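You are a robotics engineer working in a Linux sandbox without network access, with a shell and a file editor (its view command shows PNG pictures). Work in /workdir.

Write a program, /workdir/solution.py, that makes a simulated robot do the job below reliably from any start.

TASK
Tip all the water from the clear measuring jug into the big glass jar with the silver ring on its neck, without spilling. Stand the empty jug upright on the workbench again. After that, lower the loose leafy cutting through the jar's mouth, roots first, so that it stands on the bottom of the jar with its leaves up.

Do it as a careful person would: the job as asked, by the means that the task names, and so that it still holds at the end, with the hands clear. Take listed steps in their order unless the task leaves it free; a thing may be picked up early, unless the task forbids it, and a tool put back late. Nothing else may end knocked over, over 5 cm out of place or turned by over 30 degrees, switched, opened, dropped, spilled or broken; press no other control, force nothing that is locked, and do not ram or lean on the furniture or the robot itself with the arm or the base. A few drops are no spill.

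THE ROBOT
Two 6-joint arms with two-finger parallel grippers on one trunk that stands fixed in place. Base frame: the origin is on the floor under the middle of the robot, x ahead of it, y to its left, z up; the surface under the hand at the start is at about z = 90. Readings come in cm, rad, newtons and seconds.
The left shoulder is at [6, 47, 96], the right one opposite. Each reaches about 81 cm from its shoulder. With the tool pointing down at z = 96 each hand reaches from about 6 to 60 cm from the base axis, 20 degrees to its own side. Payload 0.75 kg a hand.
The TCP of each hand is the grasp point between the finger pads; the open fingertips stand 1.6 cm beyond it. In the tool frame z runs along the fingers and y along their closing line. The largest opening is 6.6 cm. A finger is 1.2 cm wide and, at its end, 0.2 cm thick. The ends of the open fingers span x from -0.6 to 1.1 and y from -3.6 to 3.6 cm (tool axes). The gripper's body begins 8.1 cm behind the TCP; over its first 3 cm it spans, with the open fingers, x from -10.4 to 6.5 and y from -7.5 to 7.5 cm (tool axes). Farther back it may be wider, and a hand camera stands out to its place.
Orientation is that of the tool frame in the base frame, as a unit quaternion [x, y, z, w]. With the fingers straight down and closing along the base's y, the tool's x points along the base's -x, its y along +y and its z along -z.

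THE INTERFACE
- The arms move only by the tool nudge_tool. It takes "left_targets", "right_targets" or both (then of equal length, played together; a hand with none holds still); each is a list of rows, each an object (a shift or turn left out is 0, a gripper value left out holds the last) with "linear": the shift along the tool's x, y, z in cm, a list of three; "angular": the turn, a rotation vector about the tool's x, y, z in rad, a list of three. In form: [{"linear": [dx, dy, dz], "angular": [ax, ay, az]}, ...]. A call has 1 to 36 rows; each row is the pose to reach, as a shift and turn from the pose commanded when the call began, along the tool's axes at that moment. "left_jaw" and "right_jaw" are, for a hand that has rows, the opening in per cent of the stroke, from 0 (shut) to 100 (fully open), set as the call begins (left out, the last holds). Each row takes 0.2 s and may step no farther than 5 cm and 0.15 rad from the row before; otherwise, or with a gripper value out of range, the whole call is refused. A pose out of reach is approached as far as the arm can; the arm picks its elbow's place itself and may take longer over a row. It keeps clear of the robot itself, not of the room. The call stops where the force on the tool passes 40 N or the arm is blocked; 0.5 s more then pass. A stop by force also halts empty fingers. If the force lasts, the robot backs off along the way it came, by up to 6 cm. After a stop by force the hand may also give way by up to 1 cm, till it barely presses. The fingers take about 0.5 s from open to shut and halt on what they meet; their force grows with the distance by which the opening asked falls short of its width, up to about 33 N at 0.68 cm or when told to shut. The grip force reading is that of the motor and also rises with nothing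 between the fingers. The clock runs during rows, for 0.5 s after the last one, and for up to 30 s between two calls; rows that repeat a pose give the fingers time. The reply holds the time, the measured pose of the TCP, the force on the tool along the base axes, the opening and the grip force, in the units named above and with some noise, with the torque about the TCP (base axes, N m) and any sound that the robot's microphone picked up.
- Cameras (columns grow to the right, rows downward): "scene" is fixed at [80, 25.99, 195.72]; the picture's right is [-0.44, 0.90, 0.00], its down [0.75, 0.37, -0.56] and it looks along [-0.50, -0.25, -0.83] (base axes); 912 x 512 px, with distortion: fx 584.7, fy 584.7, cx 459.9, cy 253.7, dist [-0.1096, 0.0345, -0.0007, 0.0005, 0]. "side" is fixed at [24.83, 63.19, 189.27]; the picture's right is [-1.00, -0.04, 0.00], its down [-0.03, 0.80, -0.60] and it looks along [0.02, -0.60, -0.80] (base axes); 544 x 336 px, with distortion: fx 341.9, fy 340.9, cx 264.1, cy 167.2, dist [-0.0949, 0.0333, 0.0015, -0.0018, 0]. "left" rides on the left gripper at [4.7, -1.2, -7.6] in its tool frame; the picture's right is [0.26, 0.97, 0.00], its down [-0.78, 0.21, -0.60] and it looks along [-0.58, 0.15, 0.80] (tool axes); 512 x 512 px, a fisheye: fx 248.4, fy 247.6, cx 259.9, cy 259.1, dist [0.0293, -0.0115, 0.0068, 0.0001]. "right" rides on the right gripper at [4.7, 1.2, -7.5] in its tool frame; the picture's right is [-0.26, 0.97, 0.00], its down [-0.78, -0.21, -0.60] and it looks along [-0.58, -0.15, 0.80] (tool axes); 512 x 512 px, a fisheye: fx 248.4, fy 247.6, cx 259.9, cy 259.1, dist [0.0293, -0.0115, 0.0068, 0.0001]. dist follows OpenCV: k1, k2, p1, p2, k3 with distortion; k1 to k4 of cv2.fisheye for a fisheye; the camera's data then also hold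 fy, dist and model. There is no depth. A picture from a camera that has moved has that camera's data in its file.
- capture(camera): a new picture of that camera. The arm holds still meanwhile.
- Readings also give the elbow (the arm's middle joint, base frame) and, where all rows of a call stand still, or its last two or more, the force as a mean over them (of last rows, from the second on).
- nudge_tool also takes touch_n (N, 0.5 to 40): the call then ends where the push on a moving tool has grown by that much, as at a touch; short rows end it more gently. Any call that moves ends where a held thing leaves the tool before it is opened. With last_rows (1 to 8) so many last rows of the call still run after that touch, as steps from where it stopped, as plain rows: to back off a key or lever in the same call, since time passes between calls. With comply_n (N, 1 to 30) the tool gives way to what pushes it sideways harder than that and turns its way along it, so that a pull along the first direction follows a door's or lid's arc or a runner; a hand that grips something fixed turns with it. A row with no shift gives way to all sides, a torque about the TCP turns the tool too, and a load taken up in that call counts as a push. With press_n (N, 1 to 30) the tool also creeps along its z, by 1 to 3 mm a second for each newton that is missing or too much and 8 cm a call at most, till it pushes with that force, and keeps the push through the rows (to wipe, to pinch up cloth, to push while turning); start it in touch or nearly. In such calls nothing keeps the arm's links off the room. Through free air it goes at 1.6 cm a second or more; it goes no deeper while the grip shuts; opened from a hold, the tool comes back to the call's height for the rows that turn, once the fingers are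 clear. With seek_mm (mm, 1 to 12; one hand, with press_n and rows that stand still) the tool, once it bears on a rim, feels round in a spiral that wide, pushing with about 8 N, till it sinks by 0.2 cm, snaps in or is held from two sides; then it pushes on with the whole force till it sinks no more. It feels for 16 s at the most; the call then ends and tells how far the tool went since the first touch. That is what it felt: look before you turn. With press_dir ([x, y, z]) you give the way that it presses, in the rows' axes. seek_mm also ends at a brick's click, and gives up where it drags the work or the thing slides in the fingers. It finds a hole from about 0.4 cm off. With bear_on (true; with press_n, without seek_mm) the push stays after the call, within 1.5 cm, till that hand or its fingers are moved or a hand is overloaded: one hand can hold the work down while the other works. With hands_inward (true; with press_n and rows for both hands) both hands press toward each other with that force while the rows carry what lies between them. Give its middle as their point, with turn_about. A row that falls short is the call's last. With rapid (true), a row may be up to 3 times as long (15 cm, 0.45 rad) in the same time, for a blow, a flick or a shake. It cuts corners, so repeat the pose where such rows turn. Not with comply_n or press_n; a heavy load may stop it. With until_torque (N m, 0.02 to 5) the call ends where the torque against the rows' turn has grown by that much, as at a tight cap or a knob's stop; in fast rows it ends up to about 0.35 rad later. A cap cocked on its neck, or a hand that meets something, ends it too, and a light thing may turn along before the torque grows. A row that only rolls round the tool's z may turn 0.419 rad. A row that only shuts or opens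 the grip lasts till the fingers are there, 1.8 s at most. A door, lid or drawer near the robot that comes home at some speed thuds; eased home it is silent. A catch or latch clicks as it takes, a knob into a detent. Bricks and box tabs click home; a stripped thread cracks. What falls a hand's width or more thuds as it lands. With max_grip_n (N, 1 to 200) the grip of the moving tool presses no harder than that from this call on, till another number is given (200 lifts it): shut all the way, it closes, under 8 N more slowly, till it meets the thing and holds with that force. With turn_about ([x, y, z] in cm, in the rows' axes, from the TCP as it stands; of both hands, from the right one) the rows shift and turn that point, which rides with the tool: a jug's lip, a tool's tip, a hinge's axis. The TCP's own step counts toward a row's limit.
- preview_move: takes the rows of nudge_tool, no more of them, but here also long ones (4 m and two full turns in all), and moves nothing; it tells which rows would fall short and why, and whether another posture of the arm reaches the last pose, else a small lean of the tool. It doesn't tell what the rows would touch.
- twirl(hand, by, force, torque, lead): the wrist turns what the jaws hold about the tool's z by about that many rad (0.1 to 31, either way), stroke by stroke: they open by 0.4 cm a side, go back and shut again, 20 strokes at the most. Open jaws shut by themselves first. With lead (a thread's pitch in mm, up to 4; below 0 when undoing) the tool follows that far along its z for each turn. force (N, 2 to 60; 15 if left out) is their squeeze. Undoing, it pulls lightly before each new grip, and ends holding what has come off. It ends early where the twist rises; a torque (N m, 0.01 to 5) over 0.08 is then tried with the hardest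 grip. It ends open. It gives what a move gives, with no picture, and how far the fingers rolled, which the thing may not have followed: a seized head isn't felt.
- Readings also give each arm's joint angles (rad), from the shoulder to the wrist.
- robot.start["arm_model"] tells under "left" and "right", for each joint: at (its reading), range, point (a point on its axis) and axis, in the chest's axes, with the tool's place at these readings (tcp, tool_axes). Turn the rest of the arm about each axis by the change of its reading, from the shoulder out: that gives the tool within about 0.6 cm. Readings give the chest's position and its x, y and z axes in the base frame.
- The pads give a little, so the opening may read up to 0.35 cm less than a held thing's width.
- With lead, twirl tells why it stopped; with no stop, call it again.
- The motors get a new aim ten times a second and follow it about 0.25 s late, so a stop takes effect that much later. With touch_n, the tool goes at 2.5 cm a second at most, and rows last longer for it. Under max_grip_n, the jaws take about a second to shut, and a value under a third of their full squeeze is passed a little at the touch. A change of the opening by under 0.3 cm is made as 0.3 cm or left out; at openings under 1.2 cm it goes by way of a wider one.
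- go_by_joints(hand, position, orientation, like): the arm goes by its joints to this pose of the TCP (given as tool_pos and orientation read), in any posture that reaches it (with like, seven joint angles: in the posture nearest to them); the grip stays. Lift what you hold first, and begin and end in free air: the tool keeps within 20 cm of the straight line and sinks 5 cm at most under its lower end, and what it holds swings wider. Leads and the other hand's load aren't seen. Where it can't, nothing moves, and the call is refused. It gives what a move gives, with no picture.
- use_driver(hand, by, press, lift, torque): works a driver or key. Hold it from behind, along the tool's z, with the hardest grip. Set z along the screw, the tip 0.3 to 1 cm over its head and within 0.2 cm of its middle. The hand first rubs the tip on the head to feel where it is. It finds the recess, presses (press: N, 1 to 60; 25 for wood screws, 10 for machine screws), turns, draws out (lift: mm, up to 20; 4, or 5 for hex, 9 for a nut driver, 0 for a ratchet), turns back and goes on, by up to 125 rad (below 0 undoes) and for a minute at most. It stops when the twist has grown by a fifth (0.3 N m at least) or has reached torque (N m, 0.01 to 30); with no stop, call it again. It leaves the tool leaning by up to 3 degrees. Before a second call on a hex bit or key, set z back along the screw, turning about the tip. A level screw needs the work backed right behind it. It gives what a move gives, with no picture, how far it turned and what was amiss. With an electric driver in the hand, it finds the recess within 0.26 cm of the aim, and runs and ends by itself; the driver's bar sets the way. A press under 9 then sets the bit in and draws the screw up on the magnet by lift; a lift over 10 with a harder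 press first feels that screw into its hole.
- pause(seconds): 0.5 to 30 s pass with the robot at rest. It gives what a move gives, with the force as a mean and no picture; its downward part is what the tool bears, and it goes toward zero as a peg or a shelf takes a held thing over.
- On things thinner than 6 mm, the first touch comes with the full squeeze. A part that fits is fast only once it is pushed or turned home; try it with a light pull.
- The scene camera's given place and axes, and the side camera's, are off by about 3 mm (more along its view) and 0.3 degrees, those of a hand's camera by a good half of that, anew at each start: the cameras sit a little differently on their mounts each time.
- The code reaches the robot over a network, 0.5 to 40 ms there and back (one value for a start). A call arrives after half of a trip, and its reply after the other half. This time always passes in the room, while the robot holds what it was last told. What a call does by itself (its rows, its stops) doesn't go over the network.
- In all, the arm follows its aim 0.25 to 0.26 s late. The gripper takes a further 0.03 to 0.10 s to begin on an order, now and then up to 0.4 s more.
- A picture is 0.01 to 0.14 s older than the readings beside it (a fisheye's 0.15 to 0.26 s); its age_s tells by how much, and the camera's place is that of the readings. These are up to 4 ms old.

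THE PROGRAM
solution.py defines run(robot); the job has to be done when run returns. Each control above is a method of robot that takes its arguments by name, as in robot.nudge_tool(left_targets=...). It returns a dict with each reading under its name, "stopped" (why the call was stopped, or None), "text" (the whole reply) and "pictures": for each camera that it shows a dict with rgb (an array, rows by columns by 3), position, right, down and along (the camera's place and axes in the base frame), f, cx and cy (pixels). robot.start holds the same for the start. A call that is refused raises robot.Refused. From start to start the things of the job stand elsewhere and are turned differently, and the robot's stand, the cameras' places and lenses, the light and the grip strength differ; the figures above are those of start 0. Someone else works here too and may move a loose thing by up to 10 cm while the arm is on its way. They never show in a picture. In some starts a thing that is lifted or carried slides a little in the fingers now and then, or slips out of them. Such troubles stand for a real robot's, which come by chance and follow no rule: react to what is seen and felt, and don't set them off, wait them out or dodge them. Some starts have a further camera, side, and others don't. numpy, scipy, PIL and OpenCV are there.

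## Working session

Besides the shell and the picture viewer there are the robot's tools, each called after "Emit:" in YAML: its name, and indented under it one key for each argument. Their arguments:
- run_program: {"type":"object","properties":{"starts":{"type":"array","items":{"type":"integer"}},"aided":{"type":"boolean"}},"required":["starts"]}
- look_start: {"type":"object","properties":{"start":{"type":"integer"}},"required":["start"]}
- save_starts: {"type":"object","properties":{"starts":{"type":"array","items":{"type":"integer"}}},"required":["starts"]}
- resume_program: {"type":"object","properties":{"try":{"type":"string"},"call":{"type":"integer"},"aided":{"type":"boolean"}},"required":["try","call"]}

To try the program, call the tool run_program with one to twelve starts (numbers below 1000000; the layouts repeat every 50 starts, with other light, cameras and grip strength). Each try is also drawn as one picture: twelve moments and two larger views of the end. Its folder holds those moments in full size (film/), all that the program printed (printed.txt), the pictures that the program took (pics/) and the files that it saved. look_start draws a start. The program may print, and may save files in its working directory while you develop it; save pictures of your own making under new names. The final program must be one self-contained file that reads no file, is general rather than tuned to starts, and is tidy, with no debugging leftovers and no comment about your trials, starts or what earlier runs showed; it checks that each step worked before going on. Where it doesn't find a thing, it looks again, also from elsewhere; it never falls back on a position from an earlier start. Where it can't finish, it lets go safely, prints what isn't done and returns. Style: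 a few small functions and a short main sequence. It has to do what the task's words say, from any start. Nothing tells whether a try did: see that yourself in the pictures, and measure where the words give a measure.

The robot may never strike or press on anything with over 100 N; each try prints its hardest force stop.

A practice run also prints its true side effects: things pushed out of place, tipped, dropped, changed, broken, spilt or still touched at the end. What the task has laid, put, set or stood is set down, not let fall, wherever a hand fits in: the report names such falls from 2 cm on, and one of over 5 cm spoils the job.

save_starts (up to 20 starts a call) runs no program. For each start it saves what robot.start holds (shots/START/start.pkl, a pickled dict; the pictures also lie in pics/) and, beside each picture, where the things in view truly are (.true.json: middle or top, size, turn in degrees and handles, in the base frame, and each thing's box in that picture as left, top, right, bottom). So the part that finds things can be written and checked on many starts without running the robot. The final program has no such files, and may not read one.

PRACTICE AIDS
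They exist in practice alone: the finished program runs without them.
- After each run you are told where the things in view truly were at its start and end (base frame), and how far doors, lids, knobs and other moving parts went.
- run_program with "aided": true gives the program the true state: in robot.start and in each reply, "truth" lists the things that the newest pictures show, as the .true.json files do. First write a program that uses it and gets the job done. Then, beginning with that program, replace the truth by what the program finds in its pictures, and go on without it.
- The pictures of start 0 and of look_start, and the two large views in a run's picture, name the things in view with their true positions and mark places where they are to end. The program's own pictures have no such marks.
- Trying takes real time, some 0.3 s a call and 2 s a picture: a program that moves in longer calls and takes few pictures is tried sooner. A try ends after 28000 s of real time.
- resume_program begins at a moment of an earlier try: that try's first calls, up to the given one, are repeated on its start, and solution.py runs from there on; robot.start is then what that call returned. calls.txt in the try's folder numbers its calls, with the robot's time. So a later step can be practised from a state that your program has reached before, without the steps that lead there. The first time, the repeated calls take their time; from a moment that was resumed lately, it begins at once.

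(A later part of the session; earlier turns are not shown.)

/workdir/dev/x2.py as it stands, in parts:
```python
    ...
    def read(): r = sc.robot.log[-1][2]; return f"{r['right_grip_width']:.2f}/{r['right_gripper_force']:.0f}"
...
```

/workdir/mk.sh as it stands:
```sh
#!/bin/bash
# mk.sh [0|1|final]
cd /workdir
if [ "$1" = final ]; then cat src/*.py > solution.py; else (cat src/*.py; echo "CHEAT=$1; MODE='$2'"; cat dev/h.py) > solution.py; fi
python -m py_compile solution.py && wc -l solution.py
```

```bash
cd /workdir && cp -r src src_v12 && ./mk.sh final && cp solution.py final_v3.py && python - <<'E'
import ast,re
s=open('solution.py').read(); t=ast.parse(s)
names=[n.id for n in ast.walk(t) if isinstance(n,ast.Name) and isinstance(n.ctx,ast.Load)]+[n.attr for n in ast.walk(t) if isinstance(n,ast.Attribute)]
for n in ast.walk(t):
    if isinstance(n,(ast.FunctionDef,ast.ClassDef)) and n.name not in names and not n.name.startswith('__'): print('unused',n.name)
    if isinstance(n,(ast.Import,ast.ImportFrom)):
        for a in n.names:
            if (a.asname or a.name) not in names: print('unused import',a.name)
print(re.findall(r'open\(|truth|pickle',s))
E
cat dev/verify.py
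```

```text
1253 solution.py
[]
"""Crops of the scene camera: jug and jar before the pour, the last tilt, and the end."""
import sys,glob,json,re,numpy as np
from PIL import Image,ImageDraw
def pics(d,c): return sorted(glob.glob(f'{d}/pics/*_{c}.png'),key=lambda f:int(f.split('/')[-1].split('_')[0]))
def px(j,p):
    q=np.array([j['right'],j['down'],j['along']])@(np.array(p)-j['position']); x=q[:2]/q[2]; return x*(1+j['dist'][0]*x@x)*j['f']+[j['cx'],j['cy']]
places=eval(sys.argv[2]); rows=[]
for s,(jug,jar) in places.items():
    d=f'runs/{sys.argv[1]}_start{s}'; P=pics(d,'scene'); j=json.load(open(P[0][:-3]+'json'))
    calls=[l.split() for l in open(d+'/calls.txt') if l[0].isdigit()]
    k=[i for i in range(1,len(calls)-1) if calls[i][3]=='pause' and calls[i-1][3]=='capture' and calls[i+1][3]!='capture'][-1]
    n=sum(c[3]=='capture' for c in calls[:k])//3
    L,R=pics(d,'left'),pics(d,'right'); last=sorted(glob.glob(d+'/film/*'))
    row=Image.new('RGB',(1500,300))
    def crop(f,p,r):
        im=Image.open(f).convert('RGB'); u=px(j,p)*im.width/912; r*=im.width/912
        return im.crop((u[0]-r,u[1]-r,u[0]+r,u[1]+r)).resize((300,300),Image.LANCZOS).point(lambda v:255*(v/255)**0.7)
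    end=[f for f in last if 'left' not in f and 'right' not in f][-1]
    parts=[crop(P[1],[*jug,97],55),Image.open(R[n]).convert('RGB').crop((86,86,426,426)).resize((300,300)),crop(P[n+3],[*jug,97],55),crop(P[n+3],[*jar,99],55),crop(end,[*jar,104],75)]
    for i,im in enumerate(parts): row.paste(im,(300*i,0))
    ImageDraw.Draw(row).text((4,4),f'start {s}',fill='yellow'); rows.append(np.array(row))
Image.fromarray(np.vstack(rows)).save(sys.argv[3])
```

Emit:
run_program:
  starts: [301,304,306,309,314,319,320,323,328,332,344,349]

```text
start 301: the program ran to its end; ended at 452 s after 302 calls; force stops 0; side effects: none; picture: runs/049_start301/film.png
truly, at the start (base frame, cm): measuring jug middle [47.0, 29.2, 97.2], turned -170.0 degrees; big mason jar middle [48.1, -4.6, 98.7], turned 85.0 degrees; workbench top top [68.5, -28.0, 90.0], turned -90.0 degrees; pothos cutting middle [43.4, -24.0, 103.9], turned -78.0 degrees; mason jar top [48.1, -4.6, 90.4], turned 85.0 degrees; bottle opener middle [45.5, 50.4, 90.6], turned -146.0 degrees; case clip middle [57.8, 52.1, 91.3], turned to -0.0 degrees (shut 0.0, open 90.0); pliers middle [61.4, -54.1, 90.8], turned -90.0 degrees; second drone motor middle [61.7, -36.2, 91.9], turned to -0.0 degrees (shut 0.0, open 360.0); 9 mm heat-shrink tube middle [66.1, 48.9, 90.6], turned -90.0 degrees; 9 mm heat-shrink tube middle [66.1, 49.9, 90.6], turned -90.0 degrees; 9 mm heat-shrink tube middle [66.2, 47.9, 90.6], turned -90.0 degrees; 9 mm heat-shrink tube middle [66.2, 50.9, 90.6], turned -90.0 degrees; 9 mm heat-shrink tube middle [66.2, 51.9, 90.6], turned -90.0 degrees; 9 mm heat-shrink tube middle [66.2, 52.9, 90.6], turned -90.0 degrees; 9 mm heat-shrink tube middle [66.1, 54.6,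 90.6], turned -90.0 degrees
truly, at the end (base frame, cm): measuring jug middle [46.5, 10.6, 97.2], turned 157.0 degrees; big mason jar middle [48.1, -4.6, 98.7], turned 85.0 degrees; workbench top top [68.5, -28.0, 90.0], turned -90.0 degrees; pothos cutting middle [46.3, 0.4, 104.3], turned -96.0 degrees; mason jar top [48.1, -4.6, 90.4], turned 85.0 degrees; bottle opener middle [45.5, 50.4, 90.6], turned -146.0 degrees
truly, parts that move: case clip turns from 0 (shut) to 90 (open) degrees: -0 at the start, -0 to -0 on the way, -0 at the end; second drone motor turns from 0 (shut) to 360 (open) degrees: -0 at the start, -0 to -0 on the way, -0 at the end; key ring turns from -5 (shut) to 150 (open) degrees: -0.5 at the start, -0.5 to -0.5 on the way, -0.5 at the end; kitchen scale tare button slides from 0 (shut) to 2 (open) mm: -0 at the start, -0 to -0 on the way, -0 at the end; second drone motor turns from 0 (shut) to 360 (open) degrees: -0 at the start, -0 to -0 on the way, -0 at the end; second drone motor turns from 0 (shut) to 360 (open) degrees: -0 at the start, -0 to -0 on the way, -0 at the end; second drone motor turns from 0 (shut) to 360 (open) degrees: -0 at the start, -0 to -0 on the way, -0 at the end; second drone motor turns from 0 (shut) to 360 (open) degrees: -0 at the start, -0 to -0 on the way, -0 at the end

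start 304: the program ran to its end; ended at 353 s after 244 calls; force stops 0; side effects: none; picture: runs/049_start304/film.png
truly, at the start (base frame, cm): measuring jug middle [46.6, 26.8, 97.2], turned -92.0 degrees; big mason jar middle [40.5, -2.7, 98.7], turned 100.0 degrees; workbench top top [68.5, -28.0, 90.0], turned -90.0 degrees; pothos cutting middle [41.1, -38.7, 103.9], turned 164.0 degrees; mason jar top [40.5, -2.7, 90.4], turned 100.0 degrees; bottle opener middle [45.5, 50.4, 90.6], turned -146.0 degrees; case clip middle [57.8, 52.1, 91.3], turned to -0.0 degrees (shut 0.0, open 90.0); pliers middle [61.4, -54.1, 90.8], turned -90.0 degrees; second drone motor middle [61.7, -36.2, 91.9], turned to -0.0 degrees (shut 0.0, open 360.0); 9 mm heat-shrink tube middle [66.1, 48.9, 90.6], turned -90.0 degrees; 9 mm heat-shrink tube middle [66.1, 49.9, 90.6], turned -90.0 degrees; 9 mm heat-shrink tube middle [66.2, 47.9, 90.6], turned -90.0 degrees; 9 mm heat-shrink tube middle [66.2, 50.9, 90.6], turned -90.0 degrees; 9 mm heat-shrink tube middle [66.2, 51.9, 90.6], turned -90.0 degrees; 9 mm heat-shrink tube middle [66.2, 52.9, 90.6], turned -90.0 degrees; 9 mm heat-shrink tube middle [66.1, 54.6, 90.6], turned -90.0 degrees
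truly, at the end (base frame, cm): measuring jug middle [46.9, 27.0, 97.2], turned -90.0 degrees; big mason jar middle [40.5, -2.7, 98.7], turned 100.0 degrees; workbench top top [68.5, -28.0, 90.0], turned -90.0 degrees; pothos cutting middle [43.7, 0.6, 104.3], turned -157.0 degrees; mason jar top [40.5, -2.7, 90.4], turned 100.0 degrees; jar ring middle [40.5, -2.7, 106.6], turned 100.0 degrees; bottle opener middle [45.5, 50.4, 90.6], turned -146.0 degrees
truly, parts that move: case clip turns from 0 (shut) to 90 (open) degrees: -0 at the start, -0 to -0 on the way, -0 at the end; second drone motor turns from 0 (shut) to 360 (open) degrees: -0 at the start, -0 to -0 on the way, -0 at the end; kitchen scale tare button slides from 0 (shut) to 2 (open) mm: -0 at the start, -0 to -0 on the way, -0 at the end; key ring turns from -5 (shut) to 150 (open) degrees: -0.5 at the start, -0.5 to -0.5 on the way, -0.5 at the end; second drone motor turns from 0 (shut) to 360 (open) degrees: -0 at the start, -0 to -0 on the way, -0 at the end; second drone motor turns from 0 (shut) to 360 (open) degrees: -0 at the start, -0 to -0 on the way, -0 at the end

start 306: the program ran to its end; ended at 437 s after 355 calls; force stops 0; side effects: none; picture: runs/049_start306/film.png
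truly, at the start (base frame, cm): measuring jug middle [44.2, 21.7, 97.2], turned -69.0 degrees; big mason jar middle [36.7, -2.8, 98.7], turned 142.0 degrees; workbench top top [63.5, -23.0, 90.0], turned -90.0 degrees; pothos cutting middle [42.9, -19.8, 103.9], turned 170.0 degrees; mason jar top [36.7, -2.8, 90.4], turned 142.0 degrees; bottle opener middle [40.5, 55.4, 90.6], turned -146.0 degrees; key ring middle [43.7, 57.5, 90.3], turned to -0.5 degrees (shut -5.0, open 150.0); case clip middle [52.8, 57.1, 91.3], turned to -0.0 degrees (shut 0.0, open 90.0); pliers middle [56.4, -49.1, 90.8], turned -90.0 degrees; 4 mm heat-shrink tube middle [55.8, 52.6, 90.7], turned -90.0 degrees; 4 mm heat-shrink tube middle [56.0, 53.1, 90.7], turned -90.0 degrees; 4 mm heat-shrink tube middle [56.1, 53.5, 90.7], turned -90.0 degrees; 4 mm heat-shrink tube middle [56.0, 53.9, 90.7], turned -90.0 degrees; 4 mm heat-shrink tube middle [56.1, 54.3, 90.7], turned -90.0 degrees; 4 mm heat-shrink tube middle [56.0, 54.7, 90.7], turned -90.0 degrees; 4 mm heat-shrink tube middle [55.9, 55.1, 90.7], turned -89.0 degrees
truly, at the end (base frame, cm): measuring jug middle [44.5, 22.7, 97.2], turned -66.0 degrees; big mason jar middle [36.7, -2.8, 98.7], turned 142.0 degrees; workbench top top [63.5, -23.0, 90.0], turned -90.0 degrees; pothos cutting middle [39.4, 1.5, 104.3], turned -142.0 degrees; jar ring middle [36.7, -2.8, 106.6], turned 142.0 degrees; bottle opener middle [40.5, 55.4, 90.6], turned -146.0 degrees; key ring middle [43.7, 57.5, 90.3], turned to -0.5 degrees (shut -5.0, open 150.0)
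truly, parts that move: key ring turns from -5 (shut) to 150 (open) degrees: -0.5 at the start, -0.5 to -0.5 on the way, -0.5 at the end; case clip turns from 0 (shut) to 90 (open) degrees: -0 at the start, -0 to -0 on the way, -0 at the end; second drone motor turns from 0 (shut) to 360 (open) degrees: -0 at the start, -0 to -0 on the way, -0 at the end; kitchen scale tare button slides from 0 (shut) to 2 (open) mm: -0 at the start, -0 to -0 on the way, -0 at the end; second drone motor turns from 0 (shut) to 360 (open) degrees: -0 at the start, -0 to -0 on the way, -0 at the end; second drone motor turns from 0 (shut) to 360 (open) degrees: -0 at the start, -0 to -0 on the way, -0 at the end

start 309: the program ran to its end; ended at 443 s after 279 calls; force stops 0; side effects: none; picture: runs/049_start309/film.png
truly, at the start (base frame, cm): measuring jug middle [37.1, 33.8, 97.2], turned -5.0 degrees; big mason jar middle [42.6, 18.0, 98.7], turned -31.0 degrees; workbench top top [58.5, -13.0, 90.0], turned -90.0 degrees; pothos cutting middle [31.6, -17.2, 103.9], turned -80.0 degrees; mason jar top [42.6, 18.0, 90.4], turned -31.0 degrees; bottle opener middle [35.5, 65.4, 90.6], turned -146.0 degrees; jar ring middle [42.6, 18.0, 106.6], turned -31.0 degrees; pliers middle [51.4, -39.1, 90.8], turned -90.0 degrees; kitchen scale tare button middle [53.9, 36.5, 91.9], slid to -0.0 (shut 0.0, open 0.2); case clip middle [47.8, 67.1, 91.3], turned to -0.0 degrees (shut 0.0, open 90.0); sponge middle [58.0, -48.5, 91.6]; 9 mm heat-shrink tube middle [53.5, 31.7, 90.4], turned -85.0 degrees; 9 mm heat-shrink tube middle [54.7, 30.0, 90.4], turned -93.0 degrees; 9 mm heat-shrink tube middle [56.2, 62.9, 90.6], turned -90.0 degrees; 9 mm heat-shrink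 tube middle [56.1, 63.9, 90.6], turned -90.0 degrees; 9 mm heat-shrink tube middle [56.1, 64.9, 90.6], turned -90.0 degrees
truly, at the end (base frame, cm): measuring jug middle [37.3, 33.7, 97.2], turned -6.0 degrees; big mason jar middle [42.6, 18.0, 98.7], turned -31.0 degrees; workbench top top [58.5, -13.0, 90.0], turned -90.0 degrees; pothos cutting middle [47.2, 19.3, 104.3], turned 172.0 degrees; mason jar top [42.6, 18.0, 90.4], turned -31.0 degrees; jar ring middle [42.6, 18.0, 106.6], turned -31.0 degrees; pliers middle [51.4, -39.1, 90.8], turned -90.0 degrees; kitchen scale tare button middle [53.9, 36.5, 91.9], slid to -0.0 (shut 0.0, open 0.2)
truly, parts that move: kitchen scale tare button slides from 0 (shut) to 2 (open) mm: -0 at the start, -0 to -0 on the way, -0 at the end; case clip turns from 0 (shut) to 90 (open) degrees: -0 at the start, -0 to -0 on the way, -0 at the end; second drone motor turns from 0 (shut) to 360 (open) degrees: -0 at the start, -0 to -0 on the way, -0 at the end; battery tin latch turns from 0 (shut) to 100 (open) degrees: -0 at the start, -0 to -0 on the way, -0 at the end; second drone motor turns from 0 (shut) to 360 (open) degrees: -0 at the start, -0 to -0 on the way, -0 at the end; second drone motor turns from 0 (shut) to 360 (open) degrees: -0 at the start, -0 to -0 on the way, -0 at the end; second drone motor turns from 0 (shut) to 360 (open) degrees: -0 at the start, -0 to -0 on the way, -0 at the end; second drone motor turns from 0 (shut) to 360 (open) degrees: -0 at the start, -0 to -0 on the way, -0 at the end

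start 314: the program ran to its end; ended at 485 s after 306 calls; force stops 0; side effects: none; picture: runs/049_start314/film.png
truly, at the start (base frame, cm): measuring jug middle [31.0, 36.7, 97.2], turned 75.0 degrees; big mason jar middle [33.1, 6.1, 98.7], turned -49.0 degrees; workbench top top [58.5, -18.0, 90.0], turned -90.0 degrees; pothos cutting middle [35.5, -23.6, 103.9], turned 15.0 degrees; mason jar top [33.1, 6.1, 90.4], turned -49.0 degrees; bottle opener middle [35.5, 60.4, 90.6], turned -146.0 degrees; pliers middle [51.4, -44.1, 90.8], turned -90.0 degrees; case clip middle [47.8, 62.1, 91.3], turned to -0.0 degrees (shut 0.0, open 90.0); kitchen scale tare button middle [53.9, 31.5, 91.9], slid to -0.0 (shut 0.0, open 0.2); 4 mm heat-shrink tube middle [51.2, 64.8, 90.7], turned -90.0 degrees; 4 mm heat-shrink tube middle [50.7, 65.6, 90.7], turned -90.0 degrees; sponge middle [58.0, -53.5, 91.6]; 4 mm heat-shrink tube middle [51.0, 66.0, 90.7], turned -89.0 degrees; 9 mm heat-shrink tube middle [56.2, 57.9, 90.6], turned -90.0 degrees; second drone motor middle [51.7, -26.2, 91.9], turned to -0.0 degrees (shut 0.0, open 360.0); 4 mm heat-shrink tube middle [51.1, 66.4, 90.7], turned -89.0 degrees
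truly, at the end (base frame, cm): measuring jug middle [37.3, 35.4, 97.2], turned 26.0 degrees; big mason jar middle [33.1, 6.1, 98.7], turned -49.0 degrees; workbench top top [58.5, -18.0, 90.0], turned -90.0 degrees; pothos cutting middle [28.6, 6.0, 104.3], turned -21.0 degrees; mason jar top [33.1, 6.1, 90.4], turned -49.0 degrees; jar ring middle [33.1, 6.1, 106.6], turned -49.0 degrees; bottle opener middle [35.5, 60.4, 90.6], turned -146.0 degrees
truly, parts that move: case clip turns from 0 (shut) to 90 (open) degrees: -0 at the start, -0 to -0 on the way, -0 at the end; kitchen scale tare button slides from 0 (shut) to 2 (open) mm: -0 at the start, -0 to -0 on the way, -0 at the end; second drone motor turns from 0 (shut) to 360 (open) degrees: -0 at the start, -0 to -0 on the way, -0 at the end; key ring turns from -5 (shut) to 150 (open) degrees: -0.5 at the start, -0.5 to -0.5 on the way, -0.5 at the end; second drone motor turns from 0 (shut) to 360 (open) degrees: -0 at the start, -0 to -0 on the way, -0 at the end; second drone motor turns from 0 (shut) to 360 (open) degrees: -0 at the start, -0 to -0 on the way, -0 at the end; second drone motor turns from 0 (shut) to 360 (open) degrees: -0 at the start, -0 to -0 on the way, -0 at the end; second drone motor turns from 0 (shut) to 360 (open) degrees: -0 at the start, -0 to -0 on the way, -0 at the end
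pour: the left arm was stopped: stopped in row 7 (left hand): the held thing left the tool; the commanded pose is now the measured one

start 319: the program ran to its end; ended at 382 s after 262 calls; force stops 0; side effects: none; picture: runs/049_start319/film.png
truly, at the start (base frame, cm): measuring jug middle [43.0, 33.0, 97.2], turned -21.0 degrees; big mason jar middle [45.7, 2.9, 98.7], turned 118.0 degrees; workbench top top [63.5, -18.0, 90.0], turned -90.0 degrees; pothos cutting middle [37.1, -18.6, 103.9], turned 108.0 degrees; mason jar top [45.7, 2.9, 90.4], turned 118.0 degrees; bottle opener middle [40.5, 60.4, 90.6], turned -146.0 degrees; pliers middle [56.4, -44.1, 90.8], turned -90.0 degrees; case clip middle [52.8, 62.1, 91.3], turned to -0.0 degrees (shut 0.0, open 90.0); kitchen scale tare button middle [58.9, 31.5, 91.9], slid to -0.0 (shut 0.0, open 0.2); sponge middle [63.0, -53.5, 91.6]; second drone motor middle [56.7, -26.2, 91.9], turned to -0.0 degrees (shut 0.0, open 360.0); 9 mm heat-shrink tube middle [61.2, 57.9, 90.6], turned -90.0 degrees; 9 mm heat-shrink tube middle [61.1, 58.9, 90.6], turned -90.0 degrees; 9 mm heat-shrink tube middle [61.1, 59.9, 90.6], turned -90.0 degrees; 9 mm heat-shrink tube middle [61.2, 60.9, 90.6], turned -90.0 degrees; 9 mm heat-shrink tube middle [61.2, 61.9, 90.6], turned -90.0 degrees
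truly, at the end (base frame, cm): measuring jug middle [43.1, 33.3, 97.2], turned -21.0 degrees; big mason jar middle [45.7, 2.9, 98.7], turned 118.0 degrees; workbench top top [63.5, -18.0, 90.0], turned -90.0 degrees; pothos cutting middle [50.1, 0.4, 104.3], turned 131.0 degrees; mason jar top [45.7, 2.9, 90.4], turned 118.0 degrees; bottle opener middle [40.5, 60.4, 90.6], turned -146.0 degrees
truly, parts that move: case clip turns from 0 (shut) to 90 (open) degrees: -0 at the start, -0 to -0 on the way, -0 at the end; kitchen scale tare button slides from 0 (shut) to 2 (open) mm: -0 at the start, -0 to -0 on the way, -0 at the end; second drone motor turns from 0 (shut) to 360 (open) degrees: -0 at the start, -0 to -0 on the way, -0 at the end; second drone motor turns from 0 (shut) to 360 (open) degrees: -0 at the start, -0 to -0 on the way, -0 at the end; second drone motor turns from 0 (shut) to 360 (open) degrees: -0 at the start, -0 to -0 on the way, -0 at the end

start 320: the program ran to its end; ended at 349 s after 242 calls; force stops 0; side effects: none; picture: runs/049_start320/film.png
truly, at the start (base frame, cm): measuring jug middle [33.6, 33.4, 97.2], turned 100.0 degrees; big mason jar middle [36.8, 6.1, 98.7], turned -151.0 degrees; workbench top top [63.5, -18.0, 90.0], turned -90.0 degrees; pothos cutting middle [43.2, -15.9, 103.9], turned -91.0 degrees; mason jar top [36.8, 6.1, 90.4], turned -151.0 degrees; bottle opener middle [40.5, 60.4, 90.6], turned -146.0 degrees; key ring middle [43.7, 62.5, 90.3], turned to -0.5 degrees (shut -5.0, open 150.0); pliers middle [56.4, -44.1, 90.8], turned -90.0 degrees; case clip middle [52.8, 62.1, 91.3], turned to -0.0 degrees (shut 0.0, open 90.0); 4 mm heat-shrink tube middle [55.8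, 57.6, 90.7], turned -90.0 degrees; 4 mm heat-shrink tube middle [56.0, 58.1, 90.7], turned -90.0 degrees; 4 mm heat-shrink tube middle [56.1, 58.5, 90.7], turned -90.0 degrees; 4 mm heat-shrink tube middle [56.0, 58.9, 90.7], turned -90.0 degrees; 4 mm heat-shrink tube middle [56.1, 59.3, 90.7], turned -90.0 degrees; 4 mm heat-shrink tube middle [56.0, 59.7, 90.7], turned -90.0 degrees; 4 mm heat-shrink tube middle [55.9, 60.1, 90.7], turned -89.0 degrees
truly, at the end (base frame, cm): measuring jug middle [33.4, 33.6, 97.2], turned 104.0 degrees; big mason jar middle [36.8, 6.1, 98.7], turned -151.0 degrees; workbench top top [63.5, -18.0, 90.0], turned -90.0 degrees; pothos cutting middle [35.8, 11.2, 104.3], turned -97.0 degrees; mason jar top [36.8, 6.1, 90.4], turned -151.0 degrees; jar ring middle [36.8, 6.1, 106.6], turned -151.0 degrees
truly, parts that move: key ring turns from -5 (shut) to 150 (open) degrees: -0.5 at the start, -0.5 to -0.5 on the way, -0.5 at the end; case clip turns from 0 (shut) to 90 (open) degrees: -0 at the start, -0 to -0 on the way, -0 at the end; second drone motor turns from 0 (shut) to 360 (open) degrees: -0 at the start, -0 to -0 on the way, -0 at the end; kitchen scale tare button slides from 0 (shut) to 2 (open) mm: -0 at the start, -0 to -0 on the way, -0 at the end; second drone motor turns from 0 (shut) to 360 (open) degrees: -0 at the start, -0 to -0 on the way, -0 at the end; second drone motor turns from 0 (shut) to 360 (open) degrees: -0 at the start, -0 to -0 on the way, -0 at the end; second drone motor turns from 0 (shut) to 360 (open) degrees: -0 at the start, -0 to -0 on the way, -0 at the end; second drone motor turns from 0 (shut) to 360 (open) degrees: -0 at the start, -0 to -0 on the way, -0 at the end

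start 323: the program ran to its end; ended at 437 s after 271 calls; force stops 0; side effects: none; picture: runs/049_start323/film.png
truly, at the start (base frame, cm): measuring jug middle [36.9, 15.6, 97.2], turned 13.0 degrees; big mason jar middle [30.8, -0.5, 98.7], turned 4.0 degrees; workbench top top [58.5, -18.0, 90.0], turned -90.0 degrees; pothos cutting middle [33.9, -28.6, 103.9], turned 142.0 degrees; mason jar top [30.8, -0.5, 90.4], turned 4.0 degrees; bottle opener middle [35.5, 60.4, 90.6], turned -146.0 degrees; key ring middle [38.7, 62.5, 90.3], turned to -0.5 degrees (shut -5.0, open 150.0); pliers middle [51.4, -44.1, 90.8], turned -90.0 degrees; case clip middle [47.8, 62.1, 91.3], turned to -0.0 degrees (shut 0.0, open 90.0); 4 mm heat-shrink tube middle [50.8, 57.6, 90.7], turned -90.0 degrees; sponge middle [58.0, -53.5, 91.6]; 9 mm heat-shrink tube middle [56.2, 57.9, 90.6], turned -90.0 degrees; 9 mm heat-shrink tube middle [56.1, 58.9, 90.6], turned -90.0 degrees; second drone motor middle [51.7, -26.2, 91.9], turned to -0.0 degrees (shut 0.0, open 360.0); 9 mm heat-shrink tube middle [56.1, 59.9, 90.6], turned -90.0 degrees; 9 mm heat-shrink tube middle [56.2, 60.9, 90.6], turned -90.0 degrees
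truly, at the end (base frame, cm): measuring jug middle [36.9, 15.0, 97.2], turned 15.0 degrees; big mason jar middle [30.8, -0.5, 98.7], turned 4.0 degrees; workbench top top [58.5, -18.0, 90.0], turned -90.0 degrees; pothos cutting middle [35.3, 1.9, 104.3], turned -178.0 degrees; mason jar top [30.8, -0.5, 90.4], turned 4.0 degrees; jar ring middle [30.8, -0.5, 106.6], turned 4.0 degrees; bottle opener middle [35.5, 60.4, 90.6], turned -146.0 degrees; pliers middle [51.4, -44.1, 90.8], turned -90.0 degrees; second drone motor middle [51.7, -26.2, 91.9], turned to -0.0 degrees (shut 0.0, open 360.0)
truly, parts that move: key ring turns from -5 (shut) to 150 (open) degrees: -0.5 at the start, -0.5 to -0.5 on the way, -0.5 at the end; case clip turns from 0 (shut) to 90 (open) degrees: -0 at the start, -0 to -0 on the way, -0 at the end; second drone motor turns from 0 (shut) to 360 (open) degrees: -0 at the start, -0 to -0 on the way, -0 at the end; kitchen scale tare button slides from 0 (shut) to 2 (open) mm: -0 at the start, -0 to -0 on the way, -0 at the end; second drone motor turns from 0 (shut) to 360 (open) degrees: -0 at the start, -0 to -0 on the way, -0 at the end; second drone motor turns from 0 (shut) to 360 (open) degrees: -0 at the start, -0 to -0 on the way, -0 at the end; second drone motor turns from 0 (shut) to 360 (open) degrees: -0 at the start, -0 to -0 on the way, -0 at the end
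pour: the jug is not where it was

start 328: the program ran to its end; ended at 412 s after 250 calls; force stops 0; side effects: none; picture: runs/049_start328/film.png
truly, at the start (base frame, cm): measuring jug middle [36.7, 35.9, 97.2], turned -48.0 degrees; big mason jar middle [37.4, 4.8, 98.7], turned -125.0 degrees; workbench top top [58.5, -18.0, 90.0], turned -90.0 degrees; pothos cutting middle [38.0, -18.5, 103.9], turned 121.0 degrees; mason jar top [37.4, 4.8, 90.4], turned -125.0 degrees; bottle opener middle [35.5, 60.4, 90.6], turned -146.0 degrees; key ring middle [38.7, 62.5, 90.3], turned to -0.5 degrees (shut -5.0, open 150.0); pliers middle [51.4, -44.1, 90.8], turned -90.0 degrees; case clip middle [47.8, 62.1, 91.3], turned to -0.0 degrees (shut 0.0, open 90.0); 4 mm heat-shrink tube middle [50.8, 57.6, 90.7], turned -90.0 degrees; 4 mm heat-shrink tube middle [51.0, 58.1, 90.7], turned -90.0 degrees; 4 mm heat-shrink tube middle [51.1, 58.5, 90.7], turned -90.0 degrees; 4 mm heat-shrink tube middle [51.0, 58.9, 90.7], turned -90.0 degrees; 4 mm heat-shrink tube middle [51.1, 59.3, 90.7], turned -90.0 degrees; 4 mm heat-shrink tube middle [51.0, 59.7, 90.7], turned -90.0 degrees; 4 mm heat-shrink tube middle [50.9, 60.1, 90.7], turned -89.0 degrees
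truly, at the end (base frame, cm): measuring jug middle [36.7, 36.1, 97.2], turned -46.0 degrees; big mason jar middle [37.4, 4.8, 98.7], turned -125.0 degrees; workbench top top [58.5, -18.0, 90.0], turned -90.0 degrees; pothos cutting middle [42.2, 5.9, 104.3], turned 171.0 degrees; mason jar top [37.4, 4.8, 90.4], turned -125.0 degrees; jar ring middle [37.4, 4.8, 106.6], turned -125.0 degrees; pliers middle [51.4, -44.1, 90.8], turned -90.0 degrees; bottle opener middle [35.5, 60.4, 90.6], turned -146.0 degrees; second drone motor middle [51.7, -26.2, 91.9], turned to -0.0 degrees (shut 0.0, open 360.0)
truly, parts that move: key ring turns from -5 (shut) to 150 (open) degrees: -0.5 at the start, -0.5 to -0.5 on the way, -0.5 at the end; case clip turns from 0 (shut) to 90 (open) degrees: -0 at the start, -0 to -0 on the way, -0 at the end; second drone motor turns from 0 (shut) to 360 (open) degrees: -0 at the start, -0 to -0 on the way, -0 at the end; kitchen scale tare button slides from 0 (shut) to 2 (open) mm: -0 at the start, -0 to -0 on the way, -0 at the end; second drone motor turns from 0 (shut) to 360 (open) degrees: -0 at the start, -0 to -0 on the way, -0 at the end; second drone motor turns from 0 (shut) to 360 (open) degrees: -0 at the start, -0 to -0 on the way, -0 at the end; second drone motor turns from 0 (shut) to 360 (open) degrees: -0 at the start, -0 to -0 on the way, -0 at the end

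start 332: the program ran to its end; ended at 355 s after 244 calls; force stops 0; side effects: none; picture: runs/049_start332/film.png
truly, at the start (base frame, cm): measuring jug middle [36.5, 25.4, 97.2], turned -96.0 degrees; big mason jar middle [40.9, 7.0, 98.7], turned -135.0 degrees; workbench top top [58.5, -8.0, 90.0], turned -90.0 degrees; pothos cutting middle [34.6, -16.8, 103.9], turned 112.0 degrees; mason jar top [40.9, 7.0, 90.4], turned -135.0 degrees; kitchen scale tare button middle [53.9, 41.5, 91.9], slid to -0.0 (shut 0.0, open 0.2); bottle opener middle [35.5, 70.4, 90.6], turned -146.0 degrees; pliers middle [51.4, -34.1, 90.8], turned -90.0 degrees; 9 mm heat-shrink tube middle [53.5, 36.7, 90.4], turned -85.0 degrees; key ring middle [38.7, 72.5, 90.3], turned to -0.5 degrees (shut -5.0, open 150.0); sponge middle [58.0, -43.5, 91.6]; 9 mm heat-shrink tube middle [54.7, 35.0, 90.4], turned -93.0 degrees; pack C yellow plug middle [60.0, 26.8, 101.0], turned 5.0 degrees; case clip middle [47.8, 72.1, 91.3], turned to -0.0 degrees (shut 0.0, open 90.0); pack checker middle [56.2, 30.0, 91.3], turned -90.0 degrees; kitchen scale middle [62.5, 47.0, 90.9], turned -90.0 degrees
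truly, at the end (base frame, cm): measuring jug middle [36.9, 25.4, 97.2], turned -95.0 degrees; big mason jar middle [40.9, 7.0, 98.7], turned -135.0 degrees; workbench top top [58.5, -8.0, 90.0], turned -90.0 degrees; pothos cutting middle [45.1, 4.8, 104.3], turned 132.0 degrees; mason jar top [40.9, 7.0, 90.4], turned -135.0 degrees; jar ring middle [40.9, 7.0, 106.6], turned -135.0 degrees; pliers middle [51.4, -34.1, 90.8], turned -90.0 degrees
truly, parts that move: kitchen scale tare button slides from 0 (shut) to 2 (open) mm: -0 at the start, -0 to -0 on the way, -0 at the end; key ring turns from -5 (shut) to 150 (open) degrees: -0.5 at the start, -0.5 to -0.5 on the way, -0.5 at the end; case clip turns from 0 (shut) to 90 (open) degrees: -0 at the start, -0 to -0 on the way, -0 at the end; second drone motor turns from 0 (shut) to 360 (open) degrees: -0 at the start, -0 to -0 on the way, -0 at the end; second drone motor turns from 0 (shut) to 360 (open) degrees: -0 at the start, -0 to -0 on the way, -0 at the end; second drone motor turns from 0 (shut) to 360 (open) degrees: -0 at the start, -0 to -0 on the way, -0 at the end; second drone motor turns from 0 (shut) to 360 (open) degrees: -0 at the start, -0 to -0 on the way, -0 at the end; second drone motor turns from 0 (shut) to 360 (open) degrees: -0 at the start, -0 to -0 on the way, -0 at the end

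start 344: the program ran to its end; ended at 437 s after 281 calls; force stops 0; side effects: none; picture: runs/049_start344/film.png
truly, at the start (base frame, cm): measuring jug middle [43.7, 37.0, 97.2], turned -135.0 degrees; big mason jar middle [47.4, 14.9, 98.7], turned 167.0 degrees; workbench top top [63.5, -13.0, 90.0], turned -90.0 degrees; pothos cutting middle [43.4, -18.8, 103.9], turned 175.0 degrees; mason jar top [47.4, 14.9, 90.4], turned 167.0 degrees; bottle opener middle [40.5, 65.4, 90.6], turned -146.0 degrees; key ring middle [43.7, 67.5, 90.3], turned to -0.5 degrees (shut -5.0, open 150.0); pliers middle [56.4, -39.1, 90.8], turned -90.0 degrees; jar ring middle [47.4, 14.9, 106.6], turned 167.0 degrees; kitchen scale tare button middle [58.9, 36.5, 91.9], slid to -0.0 (shut 0.0, open 0.2); case clip middle [52.8, 67.1, 91.3], turned to -0.0 degrees (shut 0.0, open 90.0); 4 mm heat-shrink tube middle [56.0, 63.9, 90.7], turned -90.0 degrees; 9 mm heat-shrink tube middle [58.5, 31.7, 90.4], turned -85.0 degrees; sponge middle [63.0, -48.5, 91.6]; 9 mm heat-shrink tube middle [59.7, 30.0, 90.4], turned -93.0 degrees; 4 mm heat-shrink tube middle [55.7, 70.6, 90.7], turned -90.0 degrees
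truly, at the end (base frame, cm): measuring jug middle [43.9, 37.4, 97.2], turned -133.0 degrees; big mason jar middle [47.4, 14.9, 98.7], turned 167.0 degrees; workbench top top [63.5, -13.0, 90.0], turned -90.0 degrees; pothos cutting middle [52.6, 15.2, 104.4], turned 155.0 degrees; mason jar top [47.4, 14.9, 90.4], turned 167.0 degrees; jar ring middle [47.4, 14.9, 106.6], turned 167.0 degrees
truly, parts that move: key ring turns from -5 (shut) to 150 (open) degrees: -0.5 at the start, -0.5 to -0.5 on the way, -0.5 at the end; kitchen scale tare button slides from 0 (shut) to 2 (open) mm: -0 at the start, -0 to -0 on the way, -0 at the end; case clip turns from 0 (shut) to 90 (open) degrees: -0 at the start, -0 to -0 on the way, -0 at the end; second drone motor turns from 0 (shut) to 360 (open) degrees: -0 at the start, -0 to -0 on the way, -0 at the end; second drone motor turns from 0 (shut) to 360 (open) degrees: -0 at the start, -0 to -0 on the way, -0 at the end; second drone motor turns from 0 (shut) to 360 (open) degrees: -0 at the start, -0 to -0 on the way, -0 at the end; second drone motor turns from 0 (shut) to 360 (open) degrees: -0 at the start, -0 to -0 on the way, -0 at the end; second drone motor turns from 0 (shut) to 360 (open) degrees: -0 at the start, -0 to -0 on the way, -0 at the end

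start 349: the program ran to its end; ended at 348 s after 247 calls; force stops 0; side effects: none; picture: runs/049_start349/film.png
truly, at the start (base frame, cm): measuring jug middle [32.2, 22.3, 97.2], turned 154.0 degrees; big mason jar middle [35.0, 4.6, 98.7], turned 85.0 degrees; workbench top top [58.5, -18.0, 90.0], turned -90.0 degrees; pothos cutting middle [28.9, -14.8, 103.9], turned -1.0 degrees; mason jar top [35.0, 4.6, 90.4], turned 85.0 degrees; bottle opener middle [35.5, 60.4, 90.6], turned -146.0 degrees; key ring middle [38.7, 62.5, 90.3], turned to -0.5 degrees (shut -5.0, open 150.0); pliers middle [51.4, -44.1, 90.8], turned -90.0 degrees; case clip middle [47.8, 62.1, 91.3], turned to -0.0 degrees (shut 0.0, open 90.0); 4 mm heat-shrink tube middle [50.8, 57.6, 90.7], turned -90.0 degrees; 4 mm heat-shrink tube middle [51.0, 58.1, 90.7], turned -90.0 degrees; 4 mm heat-shrink tube middle [51.0, 57.4, 90.4], turned -90.0 degrees; 4 mm heat-shrink tube middle [51.1, 58.5, 90.7], turned -90.0 degrees; 4 mm heat-shrink tube middle [51.0, 58.9, 90.7], turned -90.0 degrees; 4 mm heat-shrink tube middle [51.1, 59.3, 90.7], turned -90.0 degrees; 4 mm heat-shrink tube middle [51.0, 59.7, 90.7], turned -90.0 degrees
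truly, at the end (base frame, cm): measuring jug middle [32.2, 22.0, 97.2], turned 150.0 degrees; big mason jar middle [35.0, 4.6, 98.7], turned 85.0 degrees; workbench top top [58.5, -18.0, 90.0], turned -90.0 degrees; pothos cutting middle [30.7, 6.6, 104.3], turned -47.0 degrees; mason jar top [35.0, 4.6, 90.4], turned 85.0 degrees; jar ring middle [35.0, 4.6, 106.6], turned 85.0 degrees; pliers middle [51.4, -44.1, 90.8], turned -90.0 degrees; second drone motor middle [51.7, -26.2, 91.9], turned to -0.0 degrees (shut 0.0, open 360.0)
truly, parts that move: key ring turns from -5 (shut) to 150 (open) degrees: -0.5 at the start, -0.5 to -0.5 on the way, -0.5 at the end; case clip turns from 0 (shut) to 90 (open) degrees: -0 at the start, -0 to -0 on the way, -0 at the end; second drone motor turns from 0 (shut) to 360 (open) degrees: -0 at the start, -0 to -0 on the way, -0 at the end; kitchen scale tare button slides from 0 (shut) to 2 (open) mm: -0 at the start, -0 to -0 on the way, -0 at the end; second drone motor turns from 0 (shut) to 360 (open) degrees: -0 at the start, -0 to -0 on the way, -0 at the end; second drone motor turns from 0 (shut) to 360 (open) degrees: -0 at the start, -0 to -0 on the way, -0 at the end; second drone motor turns from 0 (shut) to 360 (open) degrees: -0 at the start, -0 to -0 on the way, -0 at the end; second drone motor turns from 0 (shut) to 360 (open) degrees: -0 at the start, -0 to -0 on the way, -0 at the end
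```

```bash
cd /workdir && python dev/verify.py 049 "{301:((46.5,15),(48.1,-4.6)),304:((46.6,26.8),(40.5,-2.7)),306:((44.2,21.7),(36.7,-2.8)),309:((37.1,33.8),(42.6,18)),314:((35,36),(33.1,6.1)),319:((43,33),(45.7,2.9))}" pics/v1.png; python dev/verify.py 049 "{320:((33.6,33.4),(36.8,6.1)),323:((36.9,15.6),(30.8,-.5)),328:((36.7,35.9),(37.4,4.8)),332:((36.5,25.4),(40.9,7)),344:((43.7,37),(47.4,14.9)),349:((32.2,22.3),(35,4.6))}" pics/v2.png
```

```text
(no output)
```

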